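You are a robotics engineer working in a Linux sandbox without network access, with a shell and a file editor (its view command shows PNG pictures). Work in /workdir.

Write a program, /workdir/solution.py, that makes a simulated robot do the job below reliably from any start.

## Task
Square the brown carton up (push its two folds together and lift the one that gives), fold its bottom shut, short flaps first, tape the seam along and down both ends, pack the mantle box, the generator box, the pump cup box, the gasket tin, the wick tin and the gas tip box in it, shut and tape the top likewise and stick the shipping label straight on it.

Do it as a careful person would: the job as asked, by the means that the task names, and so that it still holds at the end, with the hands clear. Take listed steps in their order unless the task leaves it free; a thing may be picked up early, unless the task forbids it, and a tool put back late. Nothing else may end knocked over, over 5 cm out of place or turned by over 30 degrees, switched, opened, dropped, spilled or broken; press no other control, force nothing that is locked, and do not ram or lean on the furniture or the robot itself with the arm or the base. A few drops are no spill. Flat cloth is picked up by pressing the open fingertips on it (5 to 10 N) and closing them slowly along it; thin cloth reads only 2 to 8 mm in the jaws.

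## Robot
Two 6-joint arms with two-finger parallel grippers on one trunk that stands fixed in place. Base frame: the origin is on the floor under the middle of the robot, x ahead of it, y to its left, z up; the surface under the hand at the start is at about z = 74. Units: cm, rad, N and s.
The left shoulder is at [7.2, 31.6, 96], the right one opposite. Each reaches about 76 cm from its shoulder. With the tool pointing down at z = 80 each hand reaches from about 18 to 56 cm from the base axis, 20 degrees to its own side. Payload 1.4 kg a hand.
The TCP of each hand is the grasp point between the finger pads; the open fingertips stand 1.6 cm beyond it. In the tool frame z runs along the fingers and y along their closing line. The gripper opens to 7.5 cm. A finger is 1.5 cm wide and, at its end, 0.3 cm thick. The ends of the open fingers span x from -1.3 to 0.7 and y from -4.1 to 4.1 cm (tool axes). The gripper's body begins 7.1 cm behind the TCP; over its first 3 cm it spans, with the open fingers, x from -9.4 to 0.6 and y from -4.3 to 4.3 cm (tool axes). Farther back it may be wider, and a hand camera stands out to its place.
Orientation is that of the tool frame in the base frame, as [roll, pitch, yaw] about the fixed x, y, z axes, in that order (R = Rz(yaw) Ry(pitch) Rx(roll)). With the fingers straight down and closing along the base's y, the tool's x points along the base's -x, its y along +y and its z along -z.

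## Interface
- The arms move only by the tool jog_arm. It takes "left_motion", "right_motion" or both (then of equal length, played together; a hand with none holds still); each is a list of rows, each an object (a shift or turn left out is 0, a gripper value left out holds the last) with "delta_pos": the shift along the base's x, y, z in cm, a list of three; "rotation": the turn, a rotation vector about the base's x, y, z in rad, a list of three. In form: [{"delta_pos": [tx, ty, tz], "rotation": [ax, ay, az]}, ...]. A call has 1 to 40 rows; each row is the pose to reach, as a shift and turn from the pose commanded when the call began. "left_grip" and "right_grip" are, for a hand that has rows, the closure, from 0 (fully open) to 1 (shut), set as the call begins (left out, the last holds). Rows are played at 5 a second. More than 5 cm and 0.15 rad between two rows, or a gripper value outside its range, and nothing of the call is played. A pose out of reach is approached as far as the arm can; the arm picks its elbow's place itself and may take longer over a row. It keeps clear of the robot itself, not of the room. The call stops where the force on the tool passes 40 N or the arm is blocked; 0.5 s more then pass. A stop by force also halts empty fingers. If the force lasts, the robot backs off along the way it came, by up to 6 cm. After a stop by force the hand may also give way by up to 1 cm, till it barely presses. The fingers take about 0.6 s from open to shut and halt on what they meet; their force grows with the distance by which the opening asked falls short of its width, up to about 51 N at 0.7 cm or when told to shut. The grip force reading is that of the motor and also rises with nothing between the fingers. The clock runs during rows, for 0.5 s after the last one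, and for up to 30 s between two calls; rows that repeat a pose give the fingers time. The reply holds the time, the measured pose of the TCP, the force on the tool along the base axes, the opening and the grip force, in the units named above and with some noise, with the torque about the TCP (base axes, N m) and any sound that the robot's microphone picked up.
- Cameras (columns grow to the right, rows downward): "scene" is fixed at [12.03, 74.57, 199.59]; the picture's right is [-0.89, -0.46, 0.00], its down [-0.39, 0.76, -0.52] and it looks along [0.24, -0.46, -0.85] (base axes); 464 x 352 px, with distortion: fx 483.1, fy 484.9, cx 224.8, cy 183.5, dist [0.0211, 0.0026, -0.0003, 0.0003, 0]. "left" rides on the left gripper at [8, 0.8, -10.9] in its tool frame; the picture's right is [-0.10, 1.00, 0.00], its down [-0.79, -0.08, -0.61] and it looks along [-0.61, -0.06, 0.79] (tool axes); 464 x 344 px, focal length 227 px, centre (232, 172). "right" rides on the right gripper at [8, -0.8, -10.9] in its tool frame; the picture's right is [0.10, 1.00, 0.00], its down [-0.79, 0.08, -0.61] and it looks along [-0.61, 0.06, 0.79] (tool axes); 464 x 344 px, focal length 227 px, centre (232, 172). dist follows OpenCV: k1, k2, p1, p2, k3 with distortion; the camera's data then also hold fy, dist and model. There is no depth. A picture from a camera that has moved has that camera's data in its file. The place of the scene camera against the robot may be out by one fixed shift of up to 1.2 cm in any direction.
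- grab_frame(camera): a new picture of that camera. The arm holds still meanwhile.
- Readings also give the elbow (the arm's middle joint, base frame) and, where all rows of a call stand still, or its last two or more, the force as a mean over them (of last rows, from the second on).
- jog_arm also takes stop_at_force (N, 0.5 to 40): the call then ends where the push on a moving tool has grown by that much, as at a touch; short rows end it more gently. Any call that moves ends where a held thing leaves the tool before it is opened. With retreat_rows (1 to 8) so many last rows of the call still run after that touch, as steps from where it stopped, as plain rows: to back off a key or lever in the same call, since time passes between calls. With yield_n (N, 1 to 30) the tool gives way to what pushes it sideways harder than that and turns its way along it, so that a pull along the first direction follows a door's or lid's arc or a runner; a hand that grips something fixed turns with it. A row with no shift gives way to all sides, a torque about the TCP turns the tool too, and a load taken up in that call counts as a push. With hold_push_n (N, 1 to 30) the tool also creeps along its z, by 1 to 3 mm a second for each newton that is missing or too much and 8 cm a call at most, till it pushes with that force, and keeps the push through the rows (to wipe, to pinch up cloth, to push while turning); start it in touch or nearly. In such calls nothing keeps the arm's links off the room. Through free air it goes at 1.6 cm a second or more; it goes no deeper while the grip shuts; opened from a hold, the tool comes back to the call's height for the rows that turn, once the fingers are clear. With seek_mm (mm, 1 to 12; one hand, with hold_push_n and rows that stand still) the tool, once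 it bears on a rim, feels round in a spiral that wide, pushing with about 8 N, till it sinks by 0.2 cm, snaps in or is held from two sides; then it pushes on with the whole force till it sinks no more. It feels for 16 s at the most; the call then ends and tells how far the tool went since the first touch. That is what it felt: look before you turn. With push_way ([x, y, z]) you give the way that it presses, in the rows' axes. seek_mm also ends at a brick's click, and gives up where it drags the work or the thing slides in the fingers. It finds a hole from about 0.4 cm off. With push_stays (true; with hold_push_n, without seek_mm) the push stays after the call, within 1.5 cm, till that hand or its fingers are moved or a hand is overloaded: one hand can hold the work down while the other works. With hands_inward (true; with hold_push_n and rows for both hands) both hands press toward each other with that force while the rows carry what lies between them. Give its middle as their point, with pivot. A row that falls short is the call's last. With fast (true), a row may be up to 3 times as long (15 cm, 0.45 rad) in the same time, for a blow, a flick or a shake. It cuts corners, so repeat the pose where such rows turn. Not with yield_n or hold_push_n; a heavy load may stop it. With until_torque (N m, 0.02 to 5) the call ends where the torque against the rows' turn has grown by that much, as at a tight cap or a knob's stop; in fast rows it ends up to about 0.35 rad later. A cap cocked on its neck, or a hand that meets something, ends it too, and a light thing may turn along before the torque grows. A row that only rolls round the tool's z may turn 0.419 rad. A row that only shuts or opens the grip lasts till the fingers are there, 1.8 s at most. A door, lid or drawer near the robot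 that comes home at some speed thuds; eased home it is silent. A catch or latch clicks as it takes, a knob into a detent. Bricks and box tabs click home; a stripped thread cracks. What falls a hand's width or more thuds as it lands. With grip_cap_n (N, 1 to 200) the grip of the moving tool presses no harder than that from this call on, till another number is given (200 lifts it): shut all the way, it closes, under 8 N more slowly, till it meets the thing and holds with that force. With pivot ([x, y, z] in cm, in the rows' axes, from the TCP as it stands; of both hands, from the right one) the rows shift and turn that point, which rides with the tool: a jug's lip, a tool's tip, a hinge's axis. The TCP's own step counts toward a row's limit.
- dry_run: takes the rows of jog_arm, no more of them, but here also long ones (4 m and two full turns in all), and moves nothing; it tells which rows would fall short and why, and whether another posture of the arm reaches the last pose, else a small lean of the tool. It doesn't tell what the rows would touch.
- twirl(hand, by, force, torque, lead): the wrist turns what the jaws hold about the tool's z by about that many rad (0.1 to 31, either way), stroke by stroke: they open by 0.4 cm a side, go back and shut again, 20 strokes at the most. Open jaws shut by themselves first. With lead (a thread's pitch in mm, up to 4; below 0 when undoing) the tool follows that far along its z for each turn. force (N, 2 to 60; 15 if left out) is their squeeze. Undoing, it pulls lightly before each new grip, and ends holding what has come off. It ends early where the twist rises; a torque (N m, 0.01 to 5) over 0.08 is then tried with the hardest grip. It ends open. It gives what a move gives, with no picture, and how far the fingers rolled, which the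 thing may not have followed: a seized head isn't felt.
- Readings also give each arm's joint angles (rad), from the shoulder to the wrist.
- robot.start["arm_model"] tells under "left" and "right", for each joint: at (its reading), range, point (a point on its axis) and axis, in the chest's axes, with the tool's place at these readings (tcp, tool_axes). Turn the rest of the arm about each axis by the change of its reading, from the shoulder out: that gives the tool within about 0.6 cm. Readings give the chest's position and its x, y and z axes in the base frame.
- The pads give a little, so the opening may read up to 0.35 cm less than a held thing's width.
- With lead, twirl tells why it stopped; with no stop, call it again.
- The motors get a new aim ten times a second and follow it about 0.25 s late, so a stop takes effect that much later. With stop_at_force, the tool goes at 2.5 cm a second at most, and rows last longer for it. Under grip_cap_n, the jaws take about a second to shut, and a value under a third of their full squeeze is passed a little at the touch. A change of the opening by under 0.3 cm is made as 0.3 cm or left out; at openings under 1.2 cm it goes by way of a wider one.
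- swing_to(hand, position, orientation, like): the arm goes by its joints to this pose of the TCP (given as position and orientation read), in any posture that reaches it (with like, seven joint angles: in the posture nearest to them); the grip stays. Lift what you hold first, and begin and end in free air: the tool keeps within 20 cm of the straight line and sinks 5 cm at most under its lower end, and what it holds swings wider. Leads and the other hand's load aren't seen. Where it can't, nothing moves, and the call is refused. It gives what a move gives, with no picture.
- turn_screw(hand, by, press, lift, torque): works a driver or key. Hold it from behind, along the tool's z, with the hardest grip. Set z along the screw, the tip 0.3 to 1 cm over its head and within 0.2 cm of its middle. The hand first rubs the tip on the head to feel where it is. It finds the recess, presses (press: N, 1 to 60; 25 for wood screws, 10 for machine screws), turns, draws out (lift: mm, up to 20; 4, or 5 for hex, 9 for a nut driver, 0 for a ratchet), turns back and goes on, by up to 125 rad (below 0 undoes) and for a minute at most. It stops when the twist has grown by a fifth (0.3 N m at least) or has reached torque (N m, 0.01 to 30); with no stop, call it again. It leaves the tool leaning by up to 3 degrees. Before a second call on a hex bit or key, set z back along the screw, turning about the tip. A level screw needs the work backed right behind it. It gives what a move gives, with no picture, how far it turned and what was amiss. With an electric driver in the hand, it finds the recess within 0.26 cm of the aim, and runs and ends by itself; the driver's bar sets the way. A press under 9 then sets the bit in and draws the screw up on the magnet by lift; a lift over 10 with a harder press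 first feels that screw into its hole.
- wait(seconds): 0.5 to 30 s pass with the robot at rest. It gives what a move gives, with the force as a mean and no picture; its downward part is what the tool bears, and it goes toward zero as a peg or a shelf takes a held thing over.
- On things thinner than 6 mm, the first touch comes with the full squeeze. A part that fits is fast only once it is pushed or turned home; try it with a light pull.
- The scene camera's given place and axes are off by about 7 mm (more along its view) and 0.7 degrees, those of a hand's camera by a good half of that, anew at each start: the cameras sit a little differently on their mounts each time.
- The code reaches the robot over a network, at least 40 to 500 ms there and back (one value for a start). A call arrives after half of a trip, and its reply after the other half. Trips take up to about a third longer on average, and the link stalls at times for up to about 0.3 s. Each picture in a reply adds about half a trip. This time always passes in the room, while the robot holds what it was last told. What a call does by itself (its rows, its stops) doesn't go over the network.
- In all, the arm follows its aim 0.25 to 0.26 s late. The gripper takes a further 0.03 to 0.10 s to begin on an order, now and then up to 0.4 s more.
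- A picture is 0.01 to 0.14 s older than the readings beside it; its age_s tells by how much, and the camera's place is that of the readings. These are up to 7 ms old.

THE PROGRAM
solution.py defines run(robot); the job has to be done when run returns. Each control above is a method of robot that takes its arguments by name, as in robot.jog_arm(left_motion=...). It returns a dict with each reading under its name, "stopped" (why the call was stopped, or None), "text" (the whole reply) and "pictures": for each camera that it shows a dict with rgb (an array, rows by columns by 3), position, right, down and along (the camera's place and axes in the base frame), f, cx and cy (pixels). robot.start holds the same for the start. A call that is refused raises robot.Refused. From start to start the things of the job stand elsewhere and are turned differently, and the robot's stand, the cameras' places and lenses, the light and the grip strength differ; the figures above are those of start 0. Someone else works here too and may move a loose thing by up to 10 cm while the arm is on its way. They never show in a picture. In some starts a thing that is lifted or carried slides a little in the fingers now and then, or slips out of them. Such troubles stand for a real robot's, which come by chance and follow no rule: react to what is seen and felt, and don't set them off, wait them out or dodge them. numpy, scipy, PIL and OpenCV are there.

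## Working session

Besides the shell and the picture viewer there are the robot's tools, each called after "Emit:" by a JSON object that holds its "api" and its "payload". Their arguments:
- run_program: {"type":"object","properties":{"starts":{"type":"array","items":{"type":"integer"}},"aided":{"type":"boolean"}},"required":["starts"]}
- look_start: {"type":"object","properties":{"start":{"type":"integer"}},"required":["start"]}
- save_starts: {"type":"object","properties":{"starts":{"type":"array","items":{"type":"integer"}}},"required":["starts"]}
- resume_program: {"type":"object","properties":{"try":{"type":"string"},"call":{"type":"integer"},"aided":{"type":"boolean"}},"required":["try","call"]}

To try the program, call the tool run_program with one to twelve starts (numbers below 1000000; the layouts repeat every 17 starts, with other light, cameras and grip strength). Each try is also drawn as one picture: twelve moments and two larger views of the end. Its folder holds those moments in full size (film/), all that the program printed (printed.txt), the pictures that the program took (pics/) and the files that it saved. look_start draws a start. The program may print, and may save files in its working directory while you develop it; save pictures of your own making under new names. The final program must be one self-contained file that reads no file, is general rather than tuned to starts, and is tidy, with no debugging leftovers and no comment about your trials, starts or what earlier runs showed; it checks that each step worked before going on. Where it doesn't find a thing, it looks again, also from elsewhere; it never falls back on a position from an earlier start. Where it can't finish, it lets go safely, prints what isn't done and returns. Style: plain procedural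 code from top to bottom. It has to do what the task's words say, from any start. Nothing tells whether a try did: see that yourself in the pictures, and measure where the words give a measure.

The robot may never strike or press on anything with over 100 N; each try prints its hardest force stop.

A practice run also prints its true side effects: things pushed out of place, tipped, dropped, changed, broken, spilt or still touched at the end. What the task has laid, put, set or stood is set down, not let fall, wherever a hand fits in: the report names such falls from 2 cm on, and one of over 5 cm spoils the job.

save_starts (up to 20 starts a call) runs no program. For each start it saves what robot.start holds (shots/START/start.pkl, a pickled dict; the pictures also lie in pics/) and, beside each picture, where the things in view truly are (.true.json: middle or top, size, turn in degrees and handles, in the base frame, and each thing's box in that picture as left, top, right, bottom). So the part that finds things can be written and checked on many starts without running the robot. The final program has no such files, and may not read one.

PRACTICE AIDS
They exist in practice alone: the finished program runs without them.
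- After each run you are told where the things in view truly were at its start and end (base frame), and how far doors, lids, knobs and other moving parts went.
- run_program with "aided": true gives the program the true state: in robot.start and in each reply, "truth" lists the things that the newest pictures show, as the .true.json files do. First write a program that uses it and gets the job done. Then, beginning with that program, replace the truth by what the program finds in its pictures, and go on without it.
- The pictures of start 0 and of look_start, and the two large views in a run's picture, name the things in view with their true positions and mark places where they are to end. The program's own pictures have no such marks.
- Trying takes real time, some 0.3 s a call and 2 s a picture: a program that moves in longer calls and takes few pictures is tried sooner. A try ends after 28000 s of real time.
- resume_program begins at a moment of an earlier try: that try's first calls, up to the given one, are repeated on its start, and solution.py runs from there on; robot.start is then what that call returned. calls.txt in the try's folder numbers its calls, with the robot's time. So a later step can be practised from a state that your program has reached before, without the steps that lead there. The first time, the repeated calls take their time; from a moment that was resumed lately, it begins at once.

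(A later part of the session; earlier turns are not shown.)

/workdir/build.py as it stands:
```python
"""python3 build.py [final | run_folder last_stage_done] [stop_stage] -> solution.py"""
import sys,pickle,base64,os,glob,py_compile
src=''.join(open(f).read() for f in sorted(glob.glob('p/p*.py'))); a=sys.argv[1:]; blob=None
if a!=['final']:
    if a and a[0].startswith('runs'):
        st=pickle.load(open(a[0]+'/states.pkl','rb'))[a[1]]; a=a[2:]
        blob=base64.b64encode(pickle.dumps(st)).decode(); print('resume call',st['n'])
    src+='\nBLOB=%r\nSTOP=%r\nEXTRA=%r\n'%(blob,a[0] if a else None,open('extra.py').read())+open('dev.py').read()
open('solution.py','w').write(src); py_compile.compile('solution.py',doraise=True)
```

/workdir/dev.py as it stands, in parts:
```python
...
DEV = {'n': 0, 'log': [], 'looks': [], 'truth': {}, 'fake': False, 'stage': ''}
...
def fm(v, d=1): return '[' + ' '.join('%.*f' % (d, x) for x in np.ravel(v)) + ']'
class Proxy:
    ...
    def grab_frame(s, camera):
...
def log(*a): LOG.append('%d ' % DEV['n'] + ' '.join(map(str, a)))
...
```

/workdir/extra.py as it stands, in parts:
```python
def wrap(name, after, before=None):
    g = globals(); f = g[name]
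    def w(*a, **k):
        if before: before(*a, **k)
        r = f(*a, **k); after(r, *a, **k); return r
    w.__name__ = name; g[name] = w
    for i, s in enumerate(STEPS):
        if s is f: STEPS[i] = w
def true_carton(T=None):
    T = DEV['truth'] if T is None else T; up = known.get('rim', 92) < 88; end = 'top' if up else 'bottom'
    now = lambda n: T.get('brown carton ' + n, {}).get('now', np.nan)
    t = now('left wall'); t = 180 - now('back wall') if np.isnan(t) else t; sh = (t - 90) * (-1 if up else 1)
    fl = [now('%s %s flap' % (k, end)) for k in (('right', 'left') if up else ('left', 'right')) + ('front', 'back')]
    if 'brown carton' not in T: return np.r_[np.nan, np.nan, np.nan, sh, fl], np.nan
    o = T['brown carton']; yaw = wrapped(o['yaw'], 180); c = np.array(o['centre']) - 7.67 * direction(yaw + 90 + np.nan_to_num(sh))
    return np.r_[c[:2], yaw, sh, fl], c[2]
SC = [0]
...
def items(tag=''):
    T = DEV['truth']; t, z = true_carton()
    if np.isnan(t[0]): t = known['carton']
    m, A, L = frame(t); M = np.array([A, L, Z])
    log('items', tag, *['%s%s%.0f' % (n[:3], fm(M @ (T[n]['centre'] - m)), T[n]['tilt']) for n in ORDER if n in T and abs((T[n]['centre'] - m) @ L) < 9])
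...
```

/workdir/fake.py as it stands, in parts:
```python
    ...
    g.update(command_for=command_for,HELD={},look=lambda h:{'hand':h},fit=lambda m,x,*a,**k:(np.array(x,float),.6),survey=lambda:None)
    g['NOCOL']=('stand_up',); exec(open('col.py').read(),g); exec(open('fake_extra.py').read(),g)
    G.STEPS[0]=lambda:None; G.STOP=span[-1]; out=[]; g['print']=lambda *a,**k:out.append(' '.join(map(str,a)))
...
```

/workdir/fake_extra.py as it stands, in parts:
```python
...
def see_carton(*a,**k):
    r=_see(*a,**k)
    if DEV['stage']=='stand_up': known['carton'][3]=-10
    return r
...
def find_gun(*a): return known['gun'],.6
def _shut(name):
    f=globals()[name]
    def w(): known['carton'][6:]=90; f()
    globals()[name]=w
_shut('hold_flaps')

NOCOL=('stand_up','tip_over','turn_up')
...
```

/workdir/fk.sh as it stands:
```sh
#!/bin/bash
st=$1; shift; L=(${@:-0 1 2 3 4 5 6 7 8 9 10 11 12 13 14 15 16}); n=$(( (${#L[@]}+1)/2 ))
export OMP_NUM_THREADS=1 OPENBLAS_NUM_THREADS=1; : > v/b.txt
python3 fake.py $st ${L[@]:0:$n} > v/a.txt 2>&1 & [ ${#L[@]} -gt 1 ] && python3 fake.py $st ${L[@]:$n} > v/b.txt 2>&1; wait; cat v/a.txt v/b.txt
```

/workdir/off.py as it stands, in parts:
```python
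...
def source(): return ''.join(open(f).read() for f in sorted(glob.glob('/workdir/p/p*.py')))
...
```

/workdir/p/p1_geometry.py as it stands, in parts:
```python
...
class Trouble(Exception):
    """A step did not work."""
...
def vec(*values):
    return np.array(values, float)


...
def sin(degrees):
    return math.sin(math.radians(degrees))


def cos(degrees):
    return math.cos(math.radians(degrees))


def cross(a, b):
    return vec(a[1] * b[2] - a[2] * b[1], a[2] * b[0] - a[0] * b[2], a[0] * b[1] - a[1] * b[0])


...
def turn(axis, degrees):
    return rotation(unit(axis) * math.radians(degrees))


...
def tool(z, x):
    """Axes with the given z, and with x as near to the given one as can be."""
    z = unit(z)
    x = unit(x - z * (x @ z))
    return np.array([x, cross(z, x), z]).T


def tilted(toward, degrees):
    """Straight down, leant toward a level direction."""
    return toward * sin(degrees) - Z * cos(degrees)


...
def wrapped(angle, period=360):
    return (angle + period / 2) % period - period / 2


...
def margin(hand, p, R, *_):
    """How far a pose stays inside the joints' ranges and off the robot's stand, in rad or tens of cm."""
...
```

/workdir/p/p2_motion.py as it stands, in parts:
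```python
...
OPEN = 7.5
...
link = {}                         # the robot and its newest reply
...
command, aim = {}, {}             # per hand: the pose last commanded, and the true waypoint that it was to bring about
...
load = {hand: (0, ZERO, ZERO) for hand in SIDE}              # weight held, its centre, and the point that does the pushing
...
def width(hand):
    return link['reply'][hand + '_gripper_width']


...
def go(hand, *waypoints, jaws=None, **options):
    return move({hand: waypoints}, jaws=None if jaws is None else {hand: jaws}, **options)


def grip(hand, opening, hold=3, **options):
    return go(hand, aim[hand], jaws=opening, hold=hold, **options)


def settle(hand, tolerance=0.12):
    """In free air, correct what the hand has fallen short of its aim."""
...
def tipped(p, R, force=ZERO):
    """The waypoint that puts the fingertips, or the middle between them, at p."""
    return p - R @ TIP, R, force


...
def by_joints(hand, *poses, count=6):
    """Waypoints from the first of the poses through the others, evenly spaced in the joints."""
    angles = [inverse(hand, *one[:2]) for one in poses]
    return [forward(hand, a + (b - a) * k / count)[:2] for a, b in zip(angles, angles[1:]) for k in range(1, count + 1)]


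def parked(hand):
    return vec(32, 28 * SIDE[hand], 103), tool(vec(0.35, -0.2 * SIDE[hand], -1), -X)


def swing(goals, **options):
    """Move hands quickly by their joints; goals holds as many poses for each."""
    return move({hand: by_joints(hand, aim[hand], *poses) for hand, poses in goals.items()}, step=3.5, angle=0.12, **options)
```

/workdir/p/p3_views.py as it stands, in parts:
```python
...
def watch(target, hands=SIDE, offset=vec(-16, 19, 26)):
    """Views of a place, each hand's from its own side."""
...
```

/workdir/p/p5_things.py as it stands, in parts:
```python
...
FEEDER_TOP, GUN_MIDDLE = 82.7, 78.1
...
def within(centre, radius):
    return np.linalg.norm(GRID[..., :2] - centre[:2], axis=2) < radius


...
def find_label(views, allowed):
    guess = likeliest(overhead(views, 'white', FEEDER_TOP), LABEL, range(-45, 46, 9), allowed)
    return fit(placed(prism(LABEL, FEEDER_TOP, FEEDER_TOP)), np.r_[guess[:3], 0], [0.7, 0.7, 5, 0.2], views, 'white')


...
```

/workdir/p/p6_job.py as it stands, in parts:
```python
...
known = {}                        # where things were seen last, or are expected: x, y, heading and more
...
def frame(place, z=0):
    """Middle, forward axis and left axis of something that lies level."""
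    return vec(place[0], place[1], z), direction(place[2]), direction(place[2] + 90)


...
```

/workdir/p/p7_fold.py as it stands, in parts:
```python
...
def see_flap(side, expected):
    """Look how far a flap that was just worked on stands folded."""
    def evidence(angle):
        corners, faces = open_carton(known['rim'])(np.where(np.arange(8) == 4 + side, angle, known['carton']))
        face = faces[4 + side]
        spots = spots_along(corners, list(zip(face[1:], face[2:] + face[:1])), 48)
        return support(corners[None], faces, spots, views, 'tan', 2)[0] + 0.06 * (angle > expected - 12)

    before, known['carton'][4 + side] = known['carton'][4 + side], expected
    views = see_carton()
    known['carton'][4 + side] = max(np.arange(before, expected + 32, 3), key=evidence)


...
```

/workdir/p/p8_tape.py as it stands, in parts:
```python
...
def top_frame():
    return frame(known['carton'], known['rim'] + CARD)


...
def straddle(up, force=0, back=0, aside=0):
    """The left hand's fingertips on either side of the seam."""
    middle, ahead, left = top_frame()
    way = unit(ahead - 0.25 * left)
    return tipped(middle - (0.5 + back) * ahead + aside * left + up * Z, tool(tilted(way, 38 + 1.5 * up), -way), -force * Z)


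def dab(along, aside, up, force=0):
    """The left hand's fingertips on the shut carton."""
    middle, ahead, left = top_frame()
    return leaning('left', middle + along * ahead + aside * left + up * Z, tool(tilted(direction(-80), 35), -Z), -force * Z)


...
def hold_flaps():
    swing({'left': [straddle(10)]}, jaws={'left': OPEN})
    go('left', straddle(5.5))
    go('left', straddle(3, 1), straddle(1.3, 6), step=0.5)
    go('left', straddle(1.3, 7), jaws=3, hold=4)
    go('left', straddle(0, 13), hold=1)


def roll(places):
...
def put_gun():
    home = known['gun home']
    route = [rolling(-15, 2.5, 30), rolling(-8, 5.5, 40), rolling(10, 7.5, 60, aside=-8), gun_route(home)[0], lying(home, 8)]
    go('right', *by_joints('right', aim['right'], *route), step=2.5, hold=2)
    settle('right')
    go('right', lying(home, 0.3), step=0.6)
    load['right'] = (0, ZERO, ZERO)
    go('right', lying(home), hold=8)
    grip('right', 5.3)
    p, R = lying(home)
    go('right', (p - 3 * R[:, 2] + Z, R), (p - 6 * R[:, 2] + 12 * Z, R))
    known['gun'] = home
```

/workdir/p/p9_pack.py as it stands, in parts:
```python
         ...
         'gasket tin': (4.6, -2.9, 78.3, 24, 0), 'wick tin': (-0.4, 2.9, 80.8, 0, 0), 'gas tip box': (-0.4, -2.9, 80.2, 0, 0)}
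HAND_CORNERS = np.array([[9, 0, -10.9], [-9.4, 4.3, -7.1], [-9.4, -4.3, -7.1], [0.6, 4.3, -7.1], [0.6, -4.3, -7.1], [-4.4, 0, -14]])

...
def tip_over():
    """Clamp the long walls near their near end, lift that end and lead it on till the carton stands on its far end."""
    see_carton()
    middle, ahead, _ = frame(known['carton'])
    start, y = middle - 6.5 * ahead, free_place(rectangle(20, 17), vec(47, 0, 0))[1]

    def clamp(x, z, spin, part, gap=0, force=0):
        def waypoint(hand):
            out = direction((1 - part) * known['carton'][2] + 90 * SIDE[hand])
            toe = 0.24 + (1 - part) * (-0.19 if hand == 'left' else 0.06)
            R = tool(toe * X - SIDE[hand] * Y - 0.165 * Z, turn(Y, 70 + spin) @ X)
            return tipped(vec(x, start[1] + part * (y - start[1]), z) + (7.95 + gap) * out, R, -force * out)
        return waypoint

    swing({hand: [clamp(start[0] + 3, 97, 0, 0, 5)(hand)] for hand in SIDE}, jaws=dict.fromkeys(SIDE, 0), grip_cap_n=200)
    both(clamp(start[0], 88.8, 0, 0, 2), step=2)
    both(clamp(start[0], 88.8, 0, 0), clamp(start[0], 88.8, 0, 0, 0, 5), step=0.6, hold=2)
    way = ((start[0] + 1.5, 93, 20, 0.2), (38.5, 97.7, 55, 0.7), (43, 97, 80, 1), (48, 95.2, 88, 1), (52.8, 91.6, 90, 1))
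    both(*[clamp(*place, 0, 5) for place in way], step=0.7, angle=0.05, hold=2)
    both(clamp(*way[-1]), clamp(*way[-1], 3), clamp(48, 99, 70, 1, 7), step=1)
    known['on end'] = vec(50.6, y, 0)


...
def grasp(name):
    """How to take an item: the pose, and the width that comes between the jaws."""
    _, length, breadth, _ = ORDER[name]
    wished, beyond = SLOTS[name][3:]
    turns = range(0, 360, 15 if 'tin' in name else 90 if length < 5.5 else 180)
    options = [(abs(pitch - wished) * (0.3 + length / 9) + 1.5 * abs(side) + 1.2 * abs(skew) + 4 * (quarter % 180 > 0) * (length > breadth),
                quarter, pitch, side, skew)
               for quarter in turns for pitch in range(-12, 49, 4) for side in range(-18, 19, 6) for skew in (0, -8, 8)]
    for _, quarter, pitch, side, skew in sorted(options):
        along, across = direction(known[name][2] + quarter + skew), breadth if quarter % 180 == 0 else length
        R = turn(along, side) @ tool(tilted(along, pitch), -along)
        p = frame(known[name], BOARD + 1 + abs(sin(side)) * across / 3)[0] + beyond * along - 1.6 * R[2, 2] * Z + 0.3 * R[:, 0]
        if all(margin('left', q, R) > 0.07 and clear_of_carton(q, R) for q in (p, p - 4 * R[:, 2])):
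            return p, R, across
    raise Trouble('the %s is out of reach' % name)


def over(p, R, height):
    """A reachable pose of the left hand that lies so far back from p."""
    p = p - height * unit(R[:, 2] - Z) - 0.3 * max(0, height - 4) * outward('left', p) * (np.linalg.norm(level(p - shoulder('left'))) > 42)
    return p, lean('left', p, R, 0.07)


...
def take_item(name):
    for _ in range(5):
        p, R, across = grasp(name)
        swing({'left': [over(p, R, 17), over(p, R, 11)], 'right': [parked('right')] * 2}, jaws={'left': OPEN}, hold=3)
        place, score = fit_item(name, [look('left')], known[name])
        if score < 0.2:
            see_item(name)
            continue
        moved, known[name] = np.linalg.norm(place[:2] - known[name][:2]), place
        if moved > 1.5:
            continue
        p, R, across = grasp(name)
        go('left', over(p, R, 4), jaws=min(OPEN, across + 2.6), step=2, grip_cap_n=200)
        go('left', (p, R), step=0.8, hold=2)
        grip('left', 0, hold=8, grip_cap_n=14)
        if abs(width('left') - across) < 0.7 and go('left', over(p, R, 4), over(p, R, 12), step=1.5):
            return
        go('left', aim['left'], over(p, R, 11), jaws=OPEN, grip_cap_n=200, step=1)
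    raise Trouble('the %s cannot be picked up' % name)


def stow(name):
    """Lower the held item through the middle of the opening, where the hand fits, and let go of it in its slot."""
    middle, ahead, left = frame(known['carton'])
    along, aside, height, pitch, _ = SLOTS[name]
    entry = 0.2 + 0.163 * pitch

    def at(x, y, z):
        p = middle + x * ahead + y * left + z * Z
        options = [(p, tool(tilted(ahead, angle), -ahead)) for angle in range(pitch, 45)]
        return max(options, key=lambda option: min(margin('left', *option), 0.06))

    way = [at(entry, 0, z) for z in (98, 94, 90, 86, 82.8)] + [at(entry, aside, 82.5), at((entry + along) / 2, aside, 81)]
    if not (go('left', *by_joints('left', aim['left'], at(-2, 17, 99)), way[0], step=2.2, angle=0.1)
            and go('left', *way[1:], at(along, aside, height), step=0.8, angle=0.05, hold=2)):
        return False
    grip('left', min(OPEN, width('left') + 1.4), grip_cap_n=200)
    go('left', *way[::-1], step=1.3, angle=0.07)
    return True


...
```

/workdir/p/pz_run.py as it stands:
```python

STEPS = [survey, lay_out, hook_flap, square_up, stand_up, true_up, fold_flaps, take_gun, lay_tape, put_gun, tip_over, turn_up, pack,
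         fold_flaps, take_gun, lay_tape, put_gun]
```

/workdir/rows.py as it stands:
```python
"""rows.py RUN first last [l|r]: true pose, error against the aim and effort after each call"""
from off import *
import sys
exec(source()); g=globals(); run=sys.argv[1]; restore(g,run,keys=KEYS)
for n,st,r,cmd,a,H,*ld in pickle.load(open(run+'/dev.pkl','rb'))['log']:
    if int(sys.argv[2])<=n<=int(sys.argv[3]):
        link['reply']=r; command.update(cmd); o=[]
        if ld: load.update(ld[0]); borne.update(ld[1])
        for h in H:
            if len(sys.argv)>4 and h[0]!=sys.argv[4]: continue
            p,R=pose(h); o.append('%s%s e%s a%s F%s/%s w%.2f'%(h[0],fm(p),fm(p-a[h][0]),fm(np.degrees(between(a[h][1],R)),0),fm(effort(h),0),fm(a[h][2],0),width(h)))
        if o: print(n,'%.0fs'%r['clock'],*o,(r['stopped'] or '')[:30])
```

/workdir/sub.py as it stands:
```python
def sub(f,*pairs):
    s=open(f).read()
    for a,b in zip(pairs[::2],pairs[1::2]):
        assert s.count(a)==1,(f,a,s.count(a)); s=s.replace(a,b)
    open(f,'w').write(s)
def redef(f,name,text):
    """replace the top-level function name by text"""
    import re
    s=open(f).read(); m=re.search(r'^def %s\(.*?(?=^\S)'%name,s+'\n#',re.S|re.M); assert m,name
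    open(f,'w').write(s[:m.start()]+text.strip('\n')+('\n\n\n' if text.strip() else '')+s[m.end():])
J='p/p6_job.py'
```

View /workdir/v/a.png

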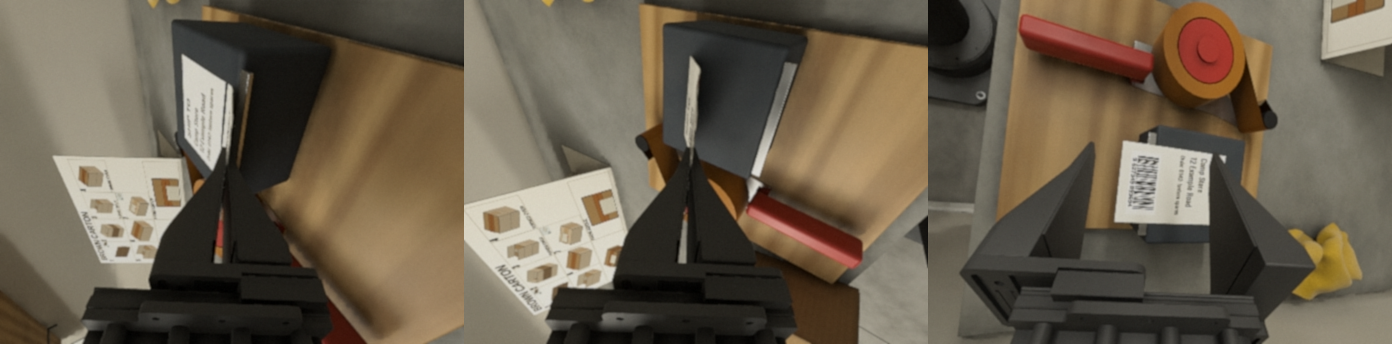

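```bash
cd /workdir && cat > p/pa_label.py <<'E'


# ---------------------------------------------------------------- the label

LABEL_ASIDE = 3.4                 # the label lies on the left flap, from the seam to the edge


def on_label(middle, ahead, pitch, length=0, angle=0, back=0, up=0):
    """The right hand pinching the near end of a label, of which a length is lifted by an angle."""
    p = middle + (-4 - back + length * (1 - cos(angle))) * ahead + (up + length * sin(angle)) * Z
    return tipped(p, tool(tilted(ahead, 90 - pitch), cross(ahead, Z)))


def see_label():
    views = []
    for offset in (vec(-14, 2, 22), vec(-10, 10, 26), vec(-18, -4, 26)):
        views += watch(frame(known['label'], FEEDER_TOP)[0], ['right'], offset)
        place, score = find_label(views, within(known['label'], 12))
        if score > 0.4:
            known['label'] = place
            return True
    return False


def take_label():
    """Peel the label off upward; pulling it back would drag the feeder along."""
    if not see_label():
        raise Trouble('the label is not to be seen')
    middle, ahead, _ = frame(known['label'], FEEDER_TOP)
    swing({'right': [on_label(middle, ahead, 45, back=6, up=10), on_label(middle, ahead, 30, back=4.5, up=0.6)], 'left': [parked('left')] * 2},
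          jaws={'right': 3.4}, hold=2, grip_cap_n=200)
    settle('right')
    go('right', on_label(middle, ahead, 26), step=0.6, hold=2)
    grip('right', 0, hold=5)
    go('right', *[on_label(middle, ahead, angle + 8, length, angle) for length, angle in ((2, 25), (3, 35), (4.5, 45), (6.5, 50), (11, 50))],
       step=0.4, hold=2)
    go('right', on_label(middle, ahead, 35, up=15), step=1)


def stick_label():
    """Roll the label down from its far end, hold it with the left hand, draw the fingers out and press it on all over."""
    middle, ahead, left = top_frame()
    middle = middle + LABEL_ASIDE * left
    go('right', *by_joints('right', aim['right'], on_label(middle, ahead, 30, 9.7, 36, up=7)), on_label(middle, ahead, 25, 9.7, 36, up=1.5), step=2, hold=2)
    settle('right')
    go('right', *[on_label(middle, ahead, 22, *lift) for lift in ((9.7, 34), (7, 28), (4.5, 22), (2.5, 15))], step=0.5, hold=2)
    swing({'left': [dab(4, 12, 8), dab(4, LABEL_ASIDE, 2)]}, jaws={'left': 0})
    go('left', dab(4, LABEL_ASIDE, 0), dab(4, LABEL_ASIDE, 0, 6), step=0.5, hold=2)
    go('right', on_label(middle, ahead, 22, up=1), jaws=1.5, hold=3)
    go('right', on_label(middle, ahead, 22, back=7, up=1), step=0.5)
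    go('right', on_label(middle - 12 * left, ahead, 40, back=6, up=12))
    for along in (2, 0, -2, -4.5):
        go('left', dab(along + 2, LABEL_ASIDE, 1), dab(along, LABEL_ASIDE, 1), dab(along, LABEL_ASIDE, 0), dab(along, LABEL_ASIDE, 0, 5), step=0.6, hold=1)
    go('left', dab(-4.5, LABEL_ASIDE, 0), dab(-3, 8, 10), step=1.5)
    see_carton()
E
python3 - <<'E'
from sub import *
open('p/pz_run.py','w').write('\n\nSTEPS = [survey, lay_out, hook_flap, square_up, stand_up, true_up, fold_flaps, take_gun, lay_tape, put_gun, tip_over, turn_up, pack,\n         fold_flaps, take_gun, lay_tape, put_gun, take_label, stick_label]\n')
sub('p/p8_tape.py',"    go('left', straddle(0, 13), hold=1)\n","    go('left', straddle(0, 13), hold=1)\n    known['carton'][4:] = 90\n",
"    known['gun'] = home\n","    known['gun'] = home\n    see_carton((1.5, 1, 4, 0.5, 0.1, 0.1, 2, 2))\n")
sub('p/p9_pack.py',"    see_carton()\n    middle, ahead, _ = frame(known['carton'])\n","    middle, ahead, _ = frame(known['carton'])\n")
sub('fake_extra.py',"""def _shut(name):
    f=globals()[name]
    def w(): known['carton'][6:]=90; f()
    globals()[name]=w
_shut('hold_flaps')
""","def find_label(*a): return known['label'],.6\n")
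open('extra.py','a').write('''
def labelpeek(tag=''):
    link['robot'].grab_frame(camera='scene'); link['robot'].grab_frame(camera='right'); o = DEV['truth'].get('shipping label'); t, z = true_carton(); m, A, L = frame(t)
    log('label', tag, o and (o['centre'], o['yaw'], o['tilt'], o['foot_top_z']), o and fm([(o['centre'] - m) @ A, (o['centre'] - m) @ L, wrapped(o['yaw'] + 90 - t[2], 180)]))
wrap('see_label', lambda r: log('label at', fm(known['label']), '%.2f' % SC[0], DEV['truth'].get('shipping label', {}).get('centre')))
wrap('take_label', lambda r: labelpeek('up')); wrap('stick_label', lambda r: labelpeek('end'))
''')
E
time ./fk.sh fold_flaps2:stick_label
```

```text
0 DONE 309 0 | fold_flap2 arms -0.12 [40 1 87][39 -10 88] | stick_label arms -0.68 [44 1 83][36 -3 87]
1 DONE 303 0 | fold_flap2 arms -0.22 [40 1 85][39 -11 88] | stick_label arms 0.19 [43 2 82][37 -4 87]
2 DONE 309 0 | fold_flap2 arms -0.38 [54 -5 83][36 -7 87] | take_label/swing ik 0.00 r[40 -52 94]j6
3 FAILED take_label 289 Trouble('a pose is out of reach') move:302 < swing:374 < take_label:1517
4 DONE 311 0 | fold_flap2 arms -0.55 [52 -6 82][34 -9 87] | take_label/swing ik -0.05 r[33 -42 84]j3 | settle ik -0.05 r[33 -42 84]j3 | take_label ik -0.04 r[34 -42 84]j3
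5 FAILED take_label 289 Trouble('a pose is out of reach') move:302 < swing:374 < take_label:1517 | fold_flap2 arms -0.64 [40 -0 86][39 -11 88]
6 DONE 309 0 | fold_flap2 arms -0.23 [40 -0 87][39 -11 88] | take_label/swing ik -0.09 r[33 -47 94]j6 | stick_label arms -0.56 [45 -1 85][36 -5 86]
7 DONE 309 0 | fold_flap2 arms 0.19 [39 0 86][39 -11 88] | take_label/swing ik -0.10 r[37 -51 94]j6
8 FAILED take_label 289 Trouble('a pose is out of reach') move:302 < swing:374 < take_label:1517 | fold_flap2 arms -0.06 [40 0 86][39 -11 89]
9 DONE 309 0 | fold_flap2 arms -0.15 [40 -0 87][38 -11 88] | take_label/swing ik -0.05 r[36 -50 94]j6 | stick_label arms -0.31 [45 -1 85][36 -5 86]
10 DONE 306 0 | fold_flap2 arms -0.04 [40 0 86][38 -11 87] | take_label/swing ik -0.07 r[41 -56 94]j6 | take_label ik 0.01 r[49 -56 87]j6 | stick_label/swing arms -0.01 [46 0 89][36 -5 85] | stick_label arms -0.13 [45 -1 86][36 -5 85]
11 DONE 309 0 | fold_flap2 arms 0.14 [40 -0 87][39 -11 88] | stick_label arms -0.33 [45 -1 85][36 -4 86]
12 DONE 309 0 | fold_flap2 arms -0.15 [40 4 87][38 -9 87] | stick_label arms -0.31 [45 3 86][35 -1 86]
13 DONE 309 0 | fold_flap2 arms -0.19 [41 -0 87][39 -11 89] | take_label/swing ik -0.12 r[40 -51 94]j6 | settle ik 0.00 r[41 -51 84]j6 | take_label ik 0.00 r[47 -50 87]j6 | stick_label arms -0.50 [44 0 83][36 -4 88]
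14 DONE 309 0 | fold_flap2 arms 0.27 [40 -0 87][39 -11 89] | stick_label arms -0.48 [44 -1 85][36 -4 86]
15 DONE 310 0 | fold_flap2 arms -0.12 [40 0 86][39 -11 88] | stick_label arms 0.01 [44 0 83][36 -4 87]
16 FAILED take_label 289 Trouble('a pose is out of reach') move:302 < swing:374 < take_label:1517 | fold_flap2 arms -0.46 [40 -0 87][39 -11 89]
real	2m4.133s
user	3m52.157s
sys	0m0.345s
```

```bash
cd /workdir && cat > t.py <<'E'
from off import *
exec(source()); g=globals()
KS=[pickle.load(open('v/known_%d.pkl'%s,'rb')) for s in range(17)]
def on(middle, ahead, pitch, length=0, angle=0, back=0, up=0):
    p = middle + (-4 - back + length * (1 - cos(angle))) * ahead + (up + length * sin(angle)) * Z
    left=cross(Z,ahead); R=turn(left,pitch)@turn(Z,SK)@tool(ahead,CAM*left)
    return tipped(p,R)
for CAM in (-1,1):
  for SK in (10,0,-10,-20,-30):
    o=[]
    for K in KS:
        m,a,_=frame(K['label'],FEEDER_TOP)
        o.append(min(margin('right',*w) for w in [on(m,a,33,back=3.2,up=.6),on(m,a,28)]+[on(m,a,an+8,l,an) for l,an in ((2,25),(4.5,45),(11,50))]))
    q=[]
    for C in ((42,-6,14),(41,-2,17),(43,-8,12),(44,-5,18)):
        m,a,l=frame(C,84.65); m=m+3.4*l
        q.append(min(margin('right',*w) for w in [on(m,a,25,9.7,36,up=1.5),on(m,a,22,2.5,15),on(m,a,24,back=3.5,up=1)]))
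    print(CAM,SK,fm(o,2),fm(q,2))
E
python3 t.py
```

```text
-1 10 [0.05 0.11 -0.04 -0.58 0.02 -0.63 -0.17 -0.15 -0.24 -0.10 -0.13 0.06 0.07 -0.12 0.07 0.08 -0.35] [0.08 0.10 0.07 0.08]
-1 0 [0.04 0.10 0.08 -0.30 0.00 -0.35 0.03 0.02 -0.01 0.06 -0.01 0.04 0.06 0.03 0.06 0.07 -0.11] [0.11 0.14 0.11 0.11]
-1 -10 [0.04 0.10 0.11 -0.09 -0.03 -0.15 0.03 0.08 -0.02 0.07 0.08 0.03 0.06 0.10 0.05 0.07 0.03] [0.16 0.18 0.15 0.15]
-1 -20 [0.05 0.11 0.10 0.01 -0.00 -0.04 0.02 0.07 -0.04 0.06 0.14 0.04 0.07 0.09 0.06 0.08 0.02] [0.21 0.18 0.20 0.20]
-1 -30 [0.07 0.13 0.11 -0.07 0.02 0.03 0.03 0.08 -0.06 0.07 0.14 0.06 0.09 0.10 0.08 0.10 0.02] [0.20 0.13 0.27 0.26]
1 10 [0.12 0.17 0.24 0.21 0.10 0.27 0.17 0.22 0.14 0.20 0.16 0.13 0.13 0.24 0.14 0.15 0.19] [0.03 0.05 0.03 0.05]
1 0 [0.08 0.14 0.19 0.15 0.06 0.21 0.12 0.17 0.09 0.16 0.23 0.09 0.10 0.19 0.10 0.11 0.14] [0.05 0.07 0.04 0.06]
1 -10 [0.06 0.11 0.16 0.11 0.03 0.16 0.08 0.13 0.05 0.12 0.21 0.06 0.08 0.15 0.08 0.09 0.10] [0.01 -0.02 0.03 0.08]
1 -20 [0.04 0.10 0.13 0.07 0.00 0.12 0.05 0.10 0.02 0.09 0.18 0.04 0.06 0.12 0.06 0.07 0.06] [-0.25 -0.29 -0.22 -0.03]
1 -30 [0.04 0.10 0.11 0.04 -0.04 0.08 0.03 0.08 -0.01 0.07 0.15 0.03 0.06 0.10 0.05 0.07 0.03] [-0.69 -0.72 -0.64 -0.34]
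```

```bash
cd /workdir && sed -i 's/tool(tilted(ahead, 90 - pitch), cross(ahead, Z)))/tool(tilted(ahead, 90 - pitch), cross(Z, ahead)))/' p/pa_label.py && ./fk.sh take_label:stick_label 0 3 4 5 6 12 13 16; python3 build.py runs/125_start4 pack
```

```text
0 DONE 309 0 | stick_label arms -1.00 [44 1 83][36 -3 86]
3 DONE 309 0 | stick_label ik 0.00 r[29 -5 86]j6 | stick_label arms -0.75 [43 1 82][36 -4 87]
4 DONE 310 0 | stick_label/swing arms -0.26 [44 2 90][36 -4 85] | stick_label arms -0.95 [42 1 82][33 -5 86]
5 DONE 309 0 | stick_label arms -1.00 [44 0 83][36 -4 86]
6 DONE 309 0 | stick_label/swing arms 0.07 [46 2 92][36 -4 86] | stick_label arms -1.04 [44 -0 84][36 -4 86]
12 DONE 309 0 | stick_label ik 0.01 r[28 -2 86]j6 | stick_label/swing arms 0.06 [45 5 91][35 -1 85] | stick_label arms -1.02 [43 4 83][34 -1 87]
13 DONE 309 0 | stick_label ik -0.01 r[29 -5 86]j6 | stick_label arms -0.96 [44 0 83][36 -3 88]
16 DONE 309 0 | stick_label ik -0.02 r[29 -5 86]j6 | stick_label arms -0.72 [44 0 83][36 -3 88]
resume call 288
```

```bash
cd /workdir && sed -i 's/dab(4, 12, 8), dab(4, LABEL_ASIDE, 2)/dab(6, 12, 8), dab(5, LABEL_ASIDE, 2)/; s/dab(4, LABEL_ASIDE, 0), dab(4, LABEL_ASIDE, 0, 6)/dab(5, LABEL_ASIDE, 0), dab(5, LABEL_ASIDE, 0, 5)/; s/back=7, up=1), step=0.5/back=5, up=1), step=0.5/; s/for along in (2, 0, -2, -4.5)/for along in (3, 1, -1, -3, -4.8)/; s/dab(-4.5, LABEL_ASIDE, 0), dab(-3/dab(-4.8, LABEL_ASIDE, 0), dab(-3/' p/pa_label.py && python3 build.py runs/125_start4 pack
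```

```text
resume call 288
```

Emit:
{"api": "resume_program", "payload": {"try": "runs/125_start4", "call": 288, "aided": true}}

```text
start 4: the program ran to its end; ended at 1199 s after 151 calls; force stops 0; side effects: none; picture: runs/126_start4/film.png
truly, at the start (base frame, cm): brown carton middle [41.5, 10.4, 74.2], turned -104.0 degrees; mantle box middle [46.7, 37.8, 76.7], turned -163.0 degrees; brown carton inside top [37.1, 11.5, 81.8], turned -104.0 degrees; generator box middle [39.1, 57.9, 76.4], turned -162.0 degrees; pump cup box middle [36.8, 34.3, 76.6], turned -158.0 degrees; gasket tin middle [43.7, 47.9, 76.4], turned -163.0 degrees; wick tin middle [33.3, 44.2, 76.8], turned -158.0 degrees; gas tip box middle [28.7, 54.3, 76.5], turned -158.0 degrees; shipping label middle [42.8, -41.4, 82.7], turned -90.0 degrees; brown carton back bottom flap middle [29.3, -2.0, 75.1], turned to 0.0 degrees (shut 90.0, open 0.0); brown carton front bottom flap middle [32.8, 12.5, 74.2], turned to 0.0 degrees (shut 90.0, open 0.0); brown carton back wall middle [37.9, -4.1, 75.1], turned to 178.0 degrees (shut 90.0, open 0.0); brown carton left bottom flap middle [34.0, 15.9, 74.8], turned to 0.0 degrees (shut 90.0, open 0.0); brown carton left wall middle [42.3, 13.8, 74.8], turned to 2.0 degrees (shut 90.0, open 0.0); brown carton back top flap middle [46.5, -6.2, 75.1], turned to 0.0 degrees (shut 90.0, open 0.0); copper reserve cap middle [32.5, 71.2, 76.1], turned -90.0 degrees
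truly, at the end (base frame, cm): brown carton middle [42.0, 2.0, 79.2], turned 11.0 degrees; shipping label middle [42.8, -2.3, 84.5], turned -82.0 degrees; brown carton left top flap middle [36.4, -6.9, 83.9], turned to 91.0 degrees (shut 90.0, open 0.0); brown carton back top flap middle [44.4, -9.3, 84.3], turned to 90.1 degrees (shut 90.0, open 0.0); brown carton front top flap middle [42.8, -1.7, 84.3], turned to 90.4 degrees (shut 90.0, open 0.0); brown carton back wall middle [45.1, -13.0, 79.2], turned to 90.5 degrees (shut 90.0, open 0.0); brown carton left wall middle [32.6, -7.7, 79.2], turned to 89.5 degrees (shut 90.0, open 0.0); red tape gun middle [42.8, -25.9, 78.1], turned -1.0 degrees; brown carton right top flap middle [50.8, -4.1, 83.8], turned to 92.3 degrees (shut 90.0, open 0.0); packing tool board middle [43.3, -32.9, 74.6], turned -90.0 degrees; label feeder middle [45.5, -41.4, 78.9], turned -90.0 degrees
truly, parts that move: brown carton back bottom flap turns from 90 (shut) to 0 (open) degrees: 0 at the start, -12.5 to 90.3 on the way, 90 at the end; brown carton front bottom flap turns from 90 (shut) to 0 (open) degrees: 0 at the start, 0 to 90.3 on the way, 90 at the end; brown carton back wall turns from 90 (shut) to 0 (open) degrees: 178 at the start, 45 to 178 on the way, 90.5 at the end; brown carton left bottom flap turns from 90 (shut) to 0 (open) degrees: 0 at the start, 0 to 167.6 on the way, 89.7 at the end; brown carton left wall turns from 90 (shut) to 0 (open) degrees: 2 at the start, 2 to 135 on the way, 89.5 at the end; brown carton back top flap turns from 90 (shut) to 0 (open) degrees: 0 at the start, -1.2 to 90.5 on the way, 90.1 at the end; brown carton left top flap turns from 90 (shut) to 0 (open) degrees: 0 at the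 start, -1.6 to 162.8 on the way, 91 at the end; brown carton front top flap turns from 90 (shut) to 0 (open) degrees: 0 at the start, -1.7 to 90.5 on the way, 90.4 at the end
DONE 439 1196.3
```

```bash
cd /workdir; ./lc.sh 126 | cut -c1-1200; python3 -c "
import cv2; a=cv2.imread('runs/126_start4/film.png'); print(a.shape)"
```

```text
== 4 FOLD_FLAPS2 >leadleft:2 297:(41.6 -5.5 6 0)1 -1 1 -0 >fold_far 304:(42.5 -5.7 5 0)68 -1 0 -0 >fold1 311:(42.4 -5.7 5 0)68 48 0 -0 >crease1 327:(42.4 -5.6 4 0)68 86 0 -0 >crease0 335:! stopped in row 3 (right hand): the held thing left the tool; the commanded pose is now the measured one 343:(42.6 -6.0 6 0)93 86 0 -0 >leadright:3 352:(41.1 -6.2 11 0)92 86 0 0 >fold2 359:(41.4 -6.7 9 0)92 87 48 0 >fold3 366:(42.2 -5.2 10 0)92 87 48 48 TAKE_GUN2 gun at [57.1 -30.6 -0.4] 0.67 [56.9 -31.0 78.1] LAY_TAPE2 
  gun [12.7 -5.4 4.0]rip est [13.4 0.5 -4.0] 6 true [12.7 -0.6 -4.0] 6 F [-3 0 -1] [42.2 -5.4] [10 0 92 92 90 90] 
  gun [9.0 1.1 15.0]rip est [8.4 0.4 1.3] 13 true [8.2 -0.5 1.0] 14 F [1 0 -10] [42.2 -5.4] [10 0 92 92 90 90] 
  gun [-2.5 1.1 44.0]rip est [-2.6 0.4 1.6] 44 true [-2.6 -0.4 1.0] 44 F [0 -0 -9] [42.2 -5.4] [10 0 92 92 90 90] 
  gun [-17.0 -6.0 22.0]rip snap est [-17.1 0.3 -5.6] 22 true [-17.4 -0.0 -6.3] 22 F [1 -1 -0] [43.5 -5.4] [11 0 92 92 90 90] PUT_GUN2 410:(43.5 -5.4 11 0)92 92 90 90 TAKE_LABEL label at [43.1 -41.4 0.6 0.1] 0.86 [42.8, -41.4, 82.7] label up ([41.4, -41.6, 94.9], -90.0, 46, [91.0, 98.8]) [-9.0 -35.1 -11.0] STICK_LABEL 437:(43.5 -5.5 11 0)92 91 90 90 label end ([42.8, -2.3, 84.5], -82.0, 0, [84.4, 84.5]) [-0.1 3.3 -3.0] DONE
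(1000, 1280, 3)
```

View /workdir/runs/126_start4/film.png

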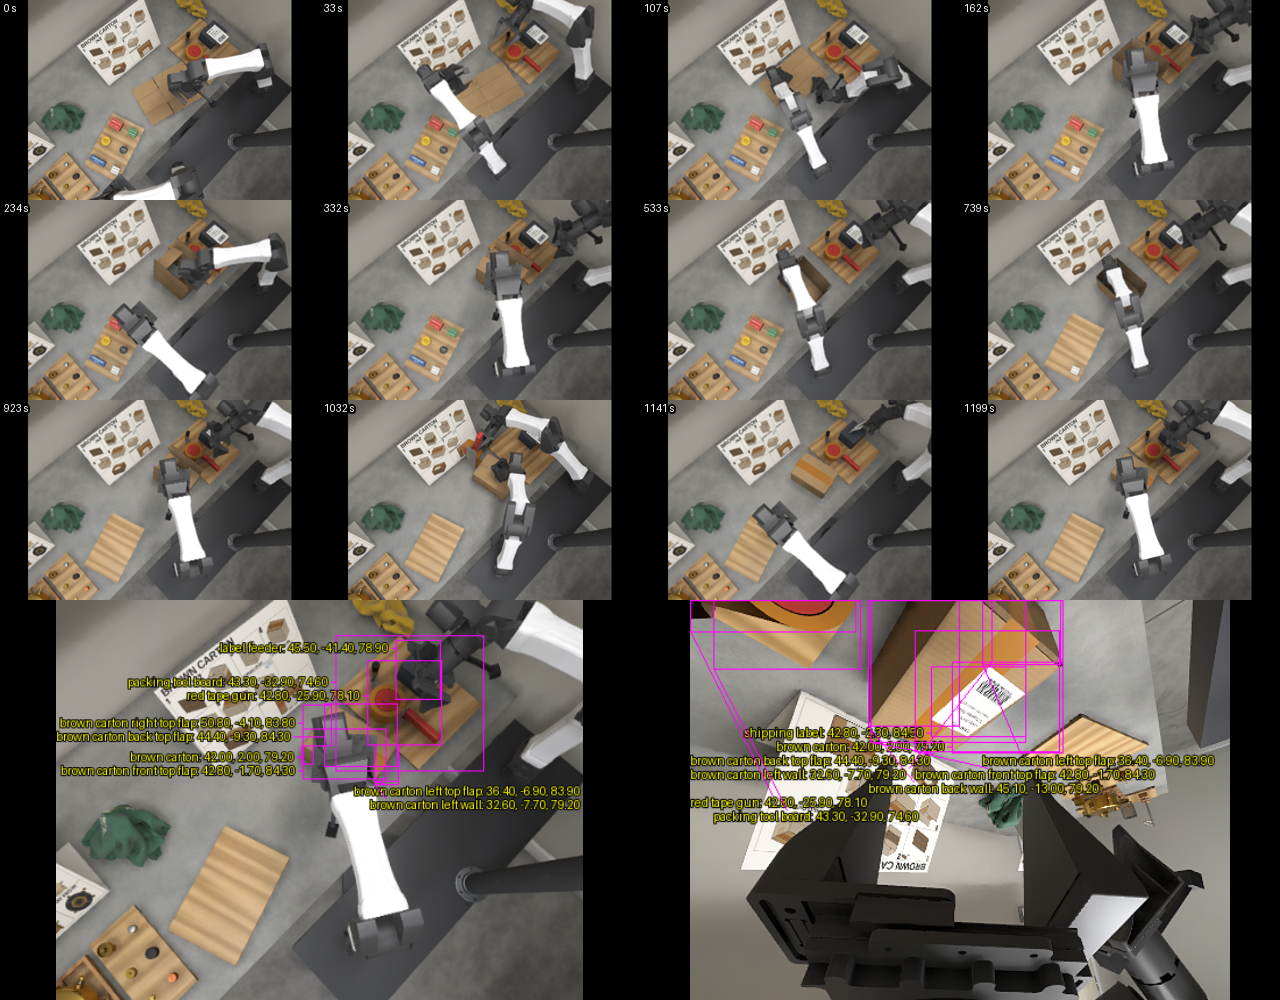

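```bash
cd /workdir && python3 rows.py runs/125_start4 210 288 l | awk '$1>=216' | grep -v "w7.4\|w7.5" | cut -c1-110 | head -42; cat > t.py <<'E'
from off import *
exec(source()); g=globals()
for run in ('125_start4','125_start12'):
    S=pickle.load(open('runs/%s/states.pkl'%run,'rb')); print([(k,fm(v['known']['carton'][:4])) for k,v in S.items() if v['stage'] in('turn_up','tip_over')])
E
python3 t.py
```

```text
216 561s l[45.8 37.9 89.5] e[-0.0 -0.0 -0.3] a[-0 0 0] F[0 0 2]/[0 0 0] w4.89 
217 566s l[43.2 4.4 98.0] e[-0.2 -0.1 -0.0] a[-0 0 0] F[0 0 0]/[0 0 0] w4.89 
218 573s l[42.8 7.3 78.2] e[-0.1 -0.0 0.0] a[-0 -0 -0] F[-0 -0 -1]/[0 0 0] w4.89 
219 575s l[42.7 7.3 78.2] e[-0.1 -0.0 0.0] a[0 -0 0] F[-0 -0 -1]/[0 0 0] w6.29 
220 580s l[43.3 4.3 97.8] e[-0.1 -0.2 -0.2] a[-0 0 0] F[0 0 1]/[0 0 0] w6.29 
226 594s l[41.0 58.6 81.9] e[-0.1 -0.1 0.1] a[-0 -0 0] F[0 0 0]/[0 0 0] w5.19 
227 596s l[41.1 58.6 77.8] e[-0.1 -0.0 -0.0] a[-0 0 -0] F[-0 -0 -0]/[0 0 0] w5.19 
228 600s l[40.9 58.5 77.3] e[-0.3 -0.2 -0.5] a[-1 0 -0] F[0 -0 0]/[0 0 0] w2.54 
229 603s l[39.4 57.1 89.4] e[0.2 -0.1 -0.4] a[-0 0 -0] F[0 0 2]/[0 0 0] w2.54 
230 609s l[43.2 5.6 97.9] e[-0.2 -0.1 -0.1] a[-0 0 0] F[0 0 1]/[0 0 0] w2.54 
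231 616s l[42.7 2.8 78.2] e[-0.1 0.0 0.0] a[-0 -0 -0] F[-0 -0 -1]/[0 0 0] w2.54 
232 618s l[42.7 2.8 78.2] e[-0.1 -0.0 0.0] a[-0 0 0] F[-0 -0 -1]/[0 0 0] w3.94 
233 623s l[43.2 5.6 97.5] e[-0.2 -0.1 -0.5] a[0 1 0] F[0 0 1]/[0 0 0] w3.94 
239 636s l[35.5 34.0 81.3] e[-0.3 0.1 -0.2] a[-0 1 0] F[0 0 -1]/[0 0 0] w6.60 
240 638s l[36.3 34.4 77.3] e[-0.3 0.1 -0.2] a[-0 1 0] F[0 -0 -1]/[0 0 0] w6.60 
241 643s l[36.2 34.4 77.2] e[-0.4 0.1 -0.3] a[0 1 0] F[0 -0 -0]/[0 0 0] w3.93 
242 645s l[34.2 33.3 89.2] e[-0.1 -0.0 -0.1] a[-0 -0 0] F[-1 0 3]/[0 0 0] w3.93 
243 650s l[47.1 5.8 97.7] e[-0.1 -0.0 -0.3] a[-1 0 0] F[-1 1 2]/[0 0 0] w3.93 
244 658s l[47.5 8.8 78.2] e[-0.2 0.1 -0.1] a[-0 0 0] F[0 -0 -1]/[0 0 0] w3.93 
245 659s l[47.5 8.8 78.2] e[-0.1 0.1 -0.1] a[-0 0 0] F[0 -0 -0]/[0 0 0] w5.33 
246 665s l[47.2 5.7 98.0] e[-0.1 -0.1 -0.0] a[-0 -0 -0] F[-1 1 2]/[0 0 0] w5.33 
254 684s l[43.1 47.6 77.3] e[-0.1 -0.1 -0.3] a[-0 0 0] F[0 -0 -0]/[0 0 0] w4.91 
255 686s l[38.1 46.7 88.8] e[-0.5 -0.1 -0.5] a[-0 1 0] F[-0 -0 1]/[0 0 0] w4.91 
256 692s l[47.1 6.7 97.8] e[-0.4 -0.0 -0.2] a[-0 1 -0] F[-0 1 2]/[0 0 0] w4.91 
257 699s l[47.8 4.1 78.2] e[-0.3 0.2 -0.1] a[0 1 0] F[1 -0 -1]/[0 0 0] w4.91 
258 700s l[47.8 4.0 78.1] e[-0.2 0.2 -0.2] a[0 0 0] F[0 -0 -0]/[0 0 0] w6.31 
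259 706s l[47.4 6.7 98.0] e[0.0 0.0 -0.0] a[-0 0 -0] F[-0 0 1]/[0 0 0] w6.31 
265 719s l[32.8 44.0 81.8] e[-0.1 -0.1 -0.0] a[-0 0 0] F[0 0 -1]/[0 0 0] w6.80 
266 721s l[32.6 43.9 77.7] e[-0.3 -0.2 -0.1] a[-1 0 0] F[0 0 -0]/[0 0 0] w6.80 
267 725s l[32.6 43.9 77.5] e[-0.3 -0.2 -0.3] a[-0 0 0] F[-0 0 0]/[0 0 0] w4.11 
268 728s l[32.9 44.0 89.6] e[0.0 -0.1 -0.2] a[-0 -0 0] F[0 0 2]/[0 0 0] w4.11 
269 733s l[43.4 5.7 97.9] e[-0.3 -0.0 -0.1] a[-0 0 0] F[0 0 1]/[0 0 0] w4.11 
270 739s l[42.8 8.5 80.6] e[-0.1 -0.1 -0.2] a[-0 0 -0] F[0 0 1]/[0 0 0] w4.10 
271 741s l[42.8 8.5 80.6] e[-0.1 -0.2 -0.2] a[-0 0 0] F[0 0 1]/[0 0 0] w5.51 
272 746s l[43.6 5.6 97.8] e[-0.0 -0.1 -0.2] a[-0 0 -0] F[0 0 1]/[0 0 0] w5.51 
278 759s l[28.0 53.9 81.6] e[-0.1 -0.1 -0.2] a[-0 0 0] F[-0 0 -0]/[0 0 0] w6.20 
279 761s l[28.0 53.8 77.7] e[-0.2 -0.2 -0.1] a[-1 0 0] F[-0 0 -0]/[0 0 0] w6.20 
280 765s l[27.9 53.8 77.6] e[-0.2 -0.2 -0.2] a[-0 0 0] F[-0 0 -0]/[0 0 0] w3.56 
281 768s l[28.1 53.9 89.6] e[-0.0 -0.1 -0.2] a[-0 -0 1] F[0 0 3]/[0 0 0] w3.56 
282 774s l[43.4 6.6 97.8] e[-0.1 -0.2 -0.2] a[-0 1 -0] F[0 0 0]/[0 0 0] w3.56 
283 781s l[43.1 3.7 80.7] e[0.1 -0.2 0.5] a[-1 -0 0] F[-0 -0 -0]/[0 0 0] w3.56 
284 783s l[43.1 3.7 80.7] e[0.1 -0.2 0.5] a[-1 -0 0] F[-0 -0 -0]/[0 0 0] w4.96 
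[('tip_over', '[41.9 -6.1 14.5 -2.6]'), ('210', '[43.2 4.4 0.5 0.1]'), ('turn_up', '[43.2 4.4 0.5 0.1]'), ('223', '[43.2 5.7 1.0 0.2]'), ('236', '[43.2 5.8 1.0 0.2]'), ('249', '[43.3 6.5 2.5 0.4]'), ('262', '[43.4 5.7 2.0 0.6]'), ('275', '[43.3 6.7 2.4 0.5]'), ('288', '[43.3 6.6 2.2 0.7]')]
[('tip_over', '[40.9 -3.7 11.6 -4.6]'), ('210', '[42.6 4.8 0.1 -0.4]'), ('turn_up', '[42.6 4.8 0.1 -0.4]'), ('223', '[42.4 6.3 1.2 -0.5]'), ('236', '[42.4 6.5 1.3 -0.6]'), ('259', '[42.6 7.5 2.9 -0.5]'), ('272', '[42.9 6.9 1.3 -0.5]'), ('285', '[42.8 8.1 1.8 -0.6]'), ('298', '[42.6 7.7 1.8 -0.4]')]
```

```bash
cd /workdir && python3 - <<'E'
from sub import *
F='p/p9_pack.py'
s=open(F).read(); a=s.index('SLOTS ='); b=s.index('HAND_CORNERS =')
s=s[:a]+"""SLOTS = {'mantle box': (-0.4, 2.1, 78.1, 0, 1.7), 'generator box': (-0.4, -2.9, 78.1, 0, 2.6), 'pump cup box': (4.3, 2.5, 78.1, 24, 0),
         'gasket tin': (-0.6, 2.1, 80.6, 0, 0), 'wick tin': (4, -2.4, 78.1, 24, 0), 'gas tip box': (-0.6, -2.8, 80, 0, 0)}
"""+s[b:]
open(F,'w').write(s)
sub(F,"""    way = [at(entry, 0, z) for z in (98, 94, 90, 86, 82.8)] + [at(entry, aside, 82.5), at((entry + along) / 2, aside, 81)]
""","""    way = [at(entry, aside / 2, z) for z in (98, 94, 90, 87, 84)] + [at(entry, aside, 83.3), at((entry + along) / 2, aside, 81.5)]
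""","width('left') + 1.4)","width('left') + 1)",
"        go('left', over(p, R, 4), jaws=min(OPEN, across + 2.6), step=2, grip_cap_n=200)\n","        swing({'left': [over(p, R, 10), over(p, R, 4)]}, jaws={'left': min(OPEN, across + 2.6)}, grip_cap_n=200)\n",
"4 * (quarter % 180 > 0) * (length > breadth)","9 * (quarter % 180 > 0) * (length > breadth)")
sub('p/p7_fold.py',"np.arange(before, expected + 32, 3)","np.arange(before, min(expected + 32, 96), 3)")
E
python3 build.py
```

```text
(no output)
```

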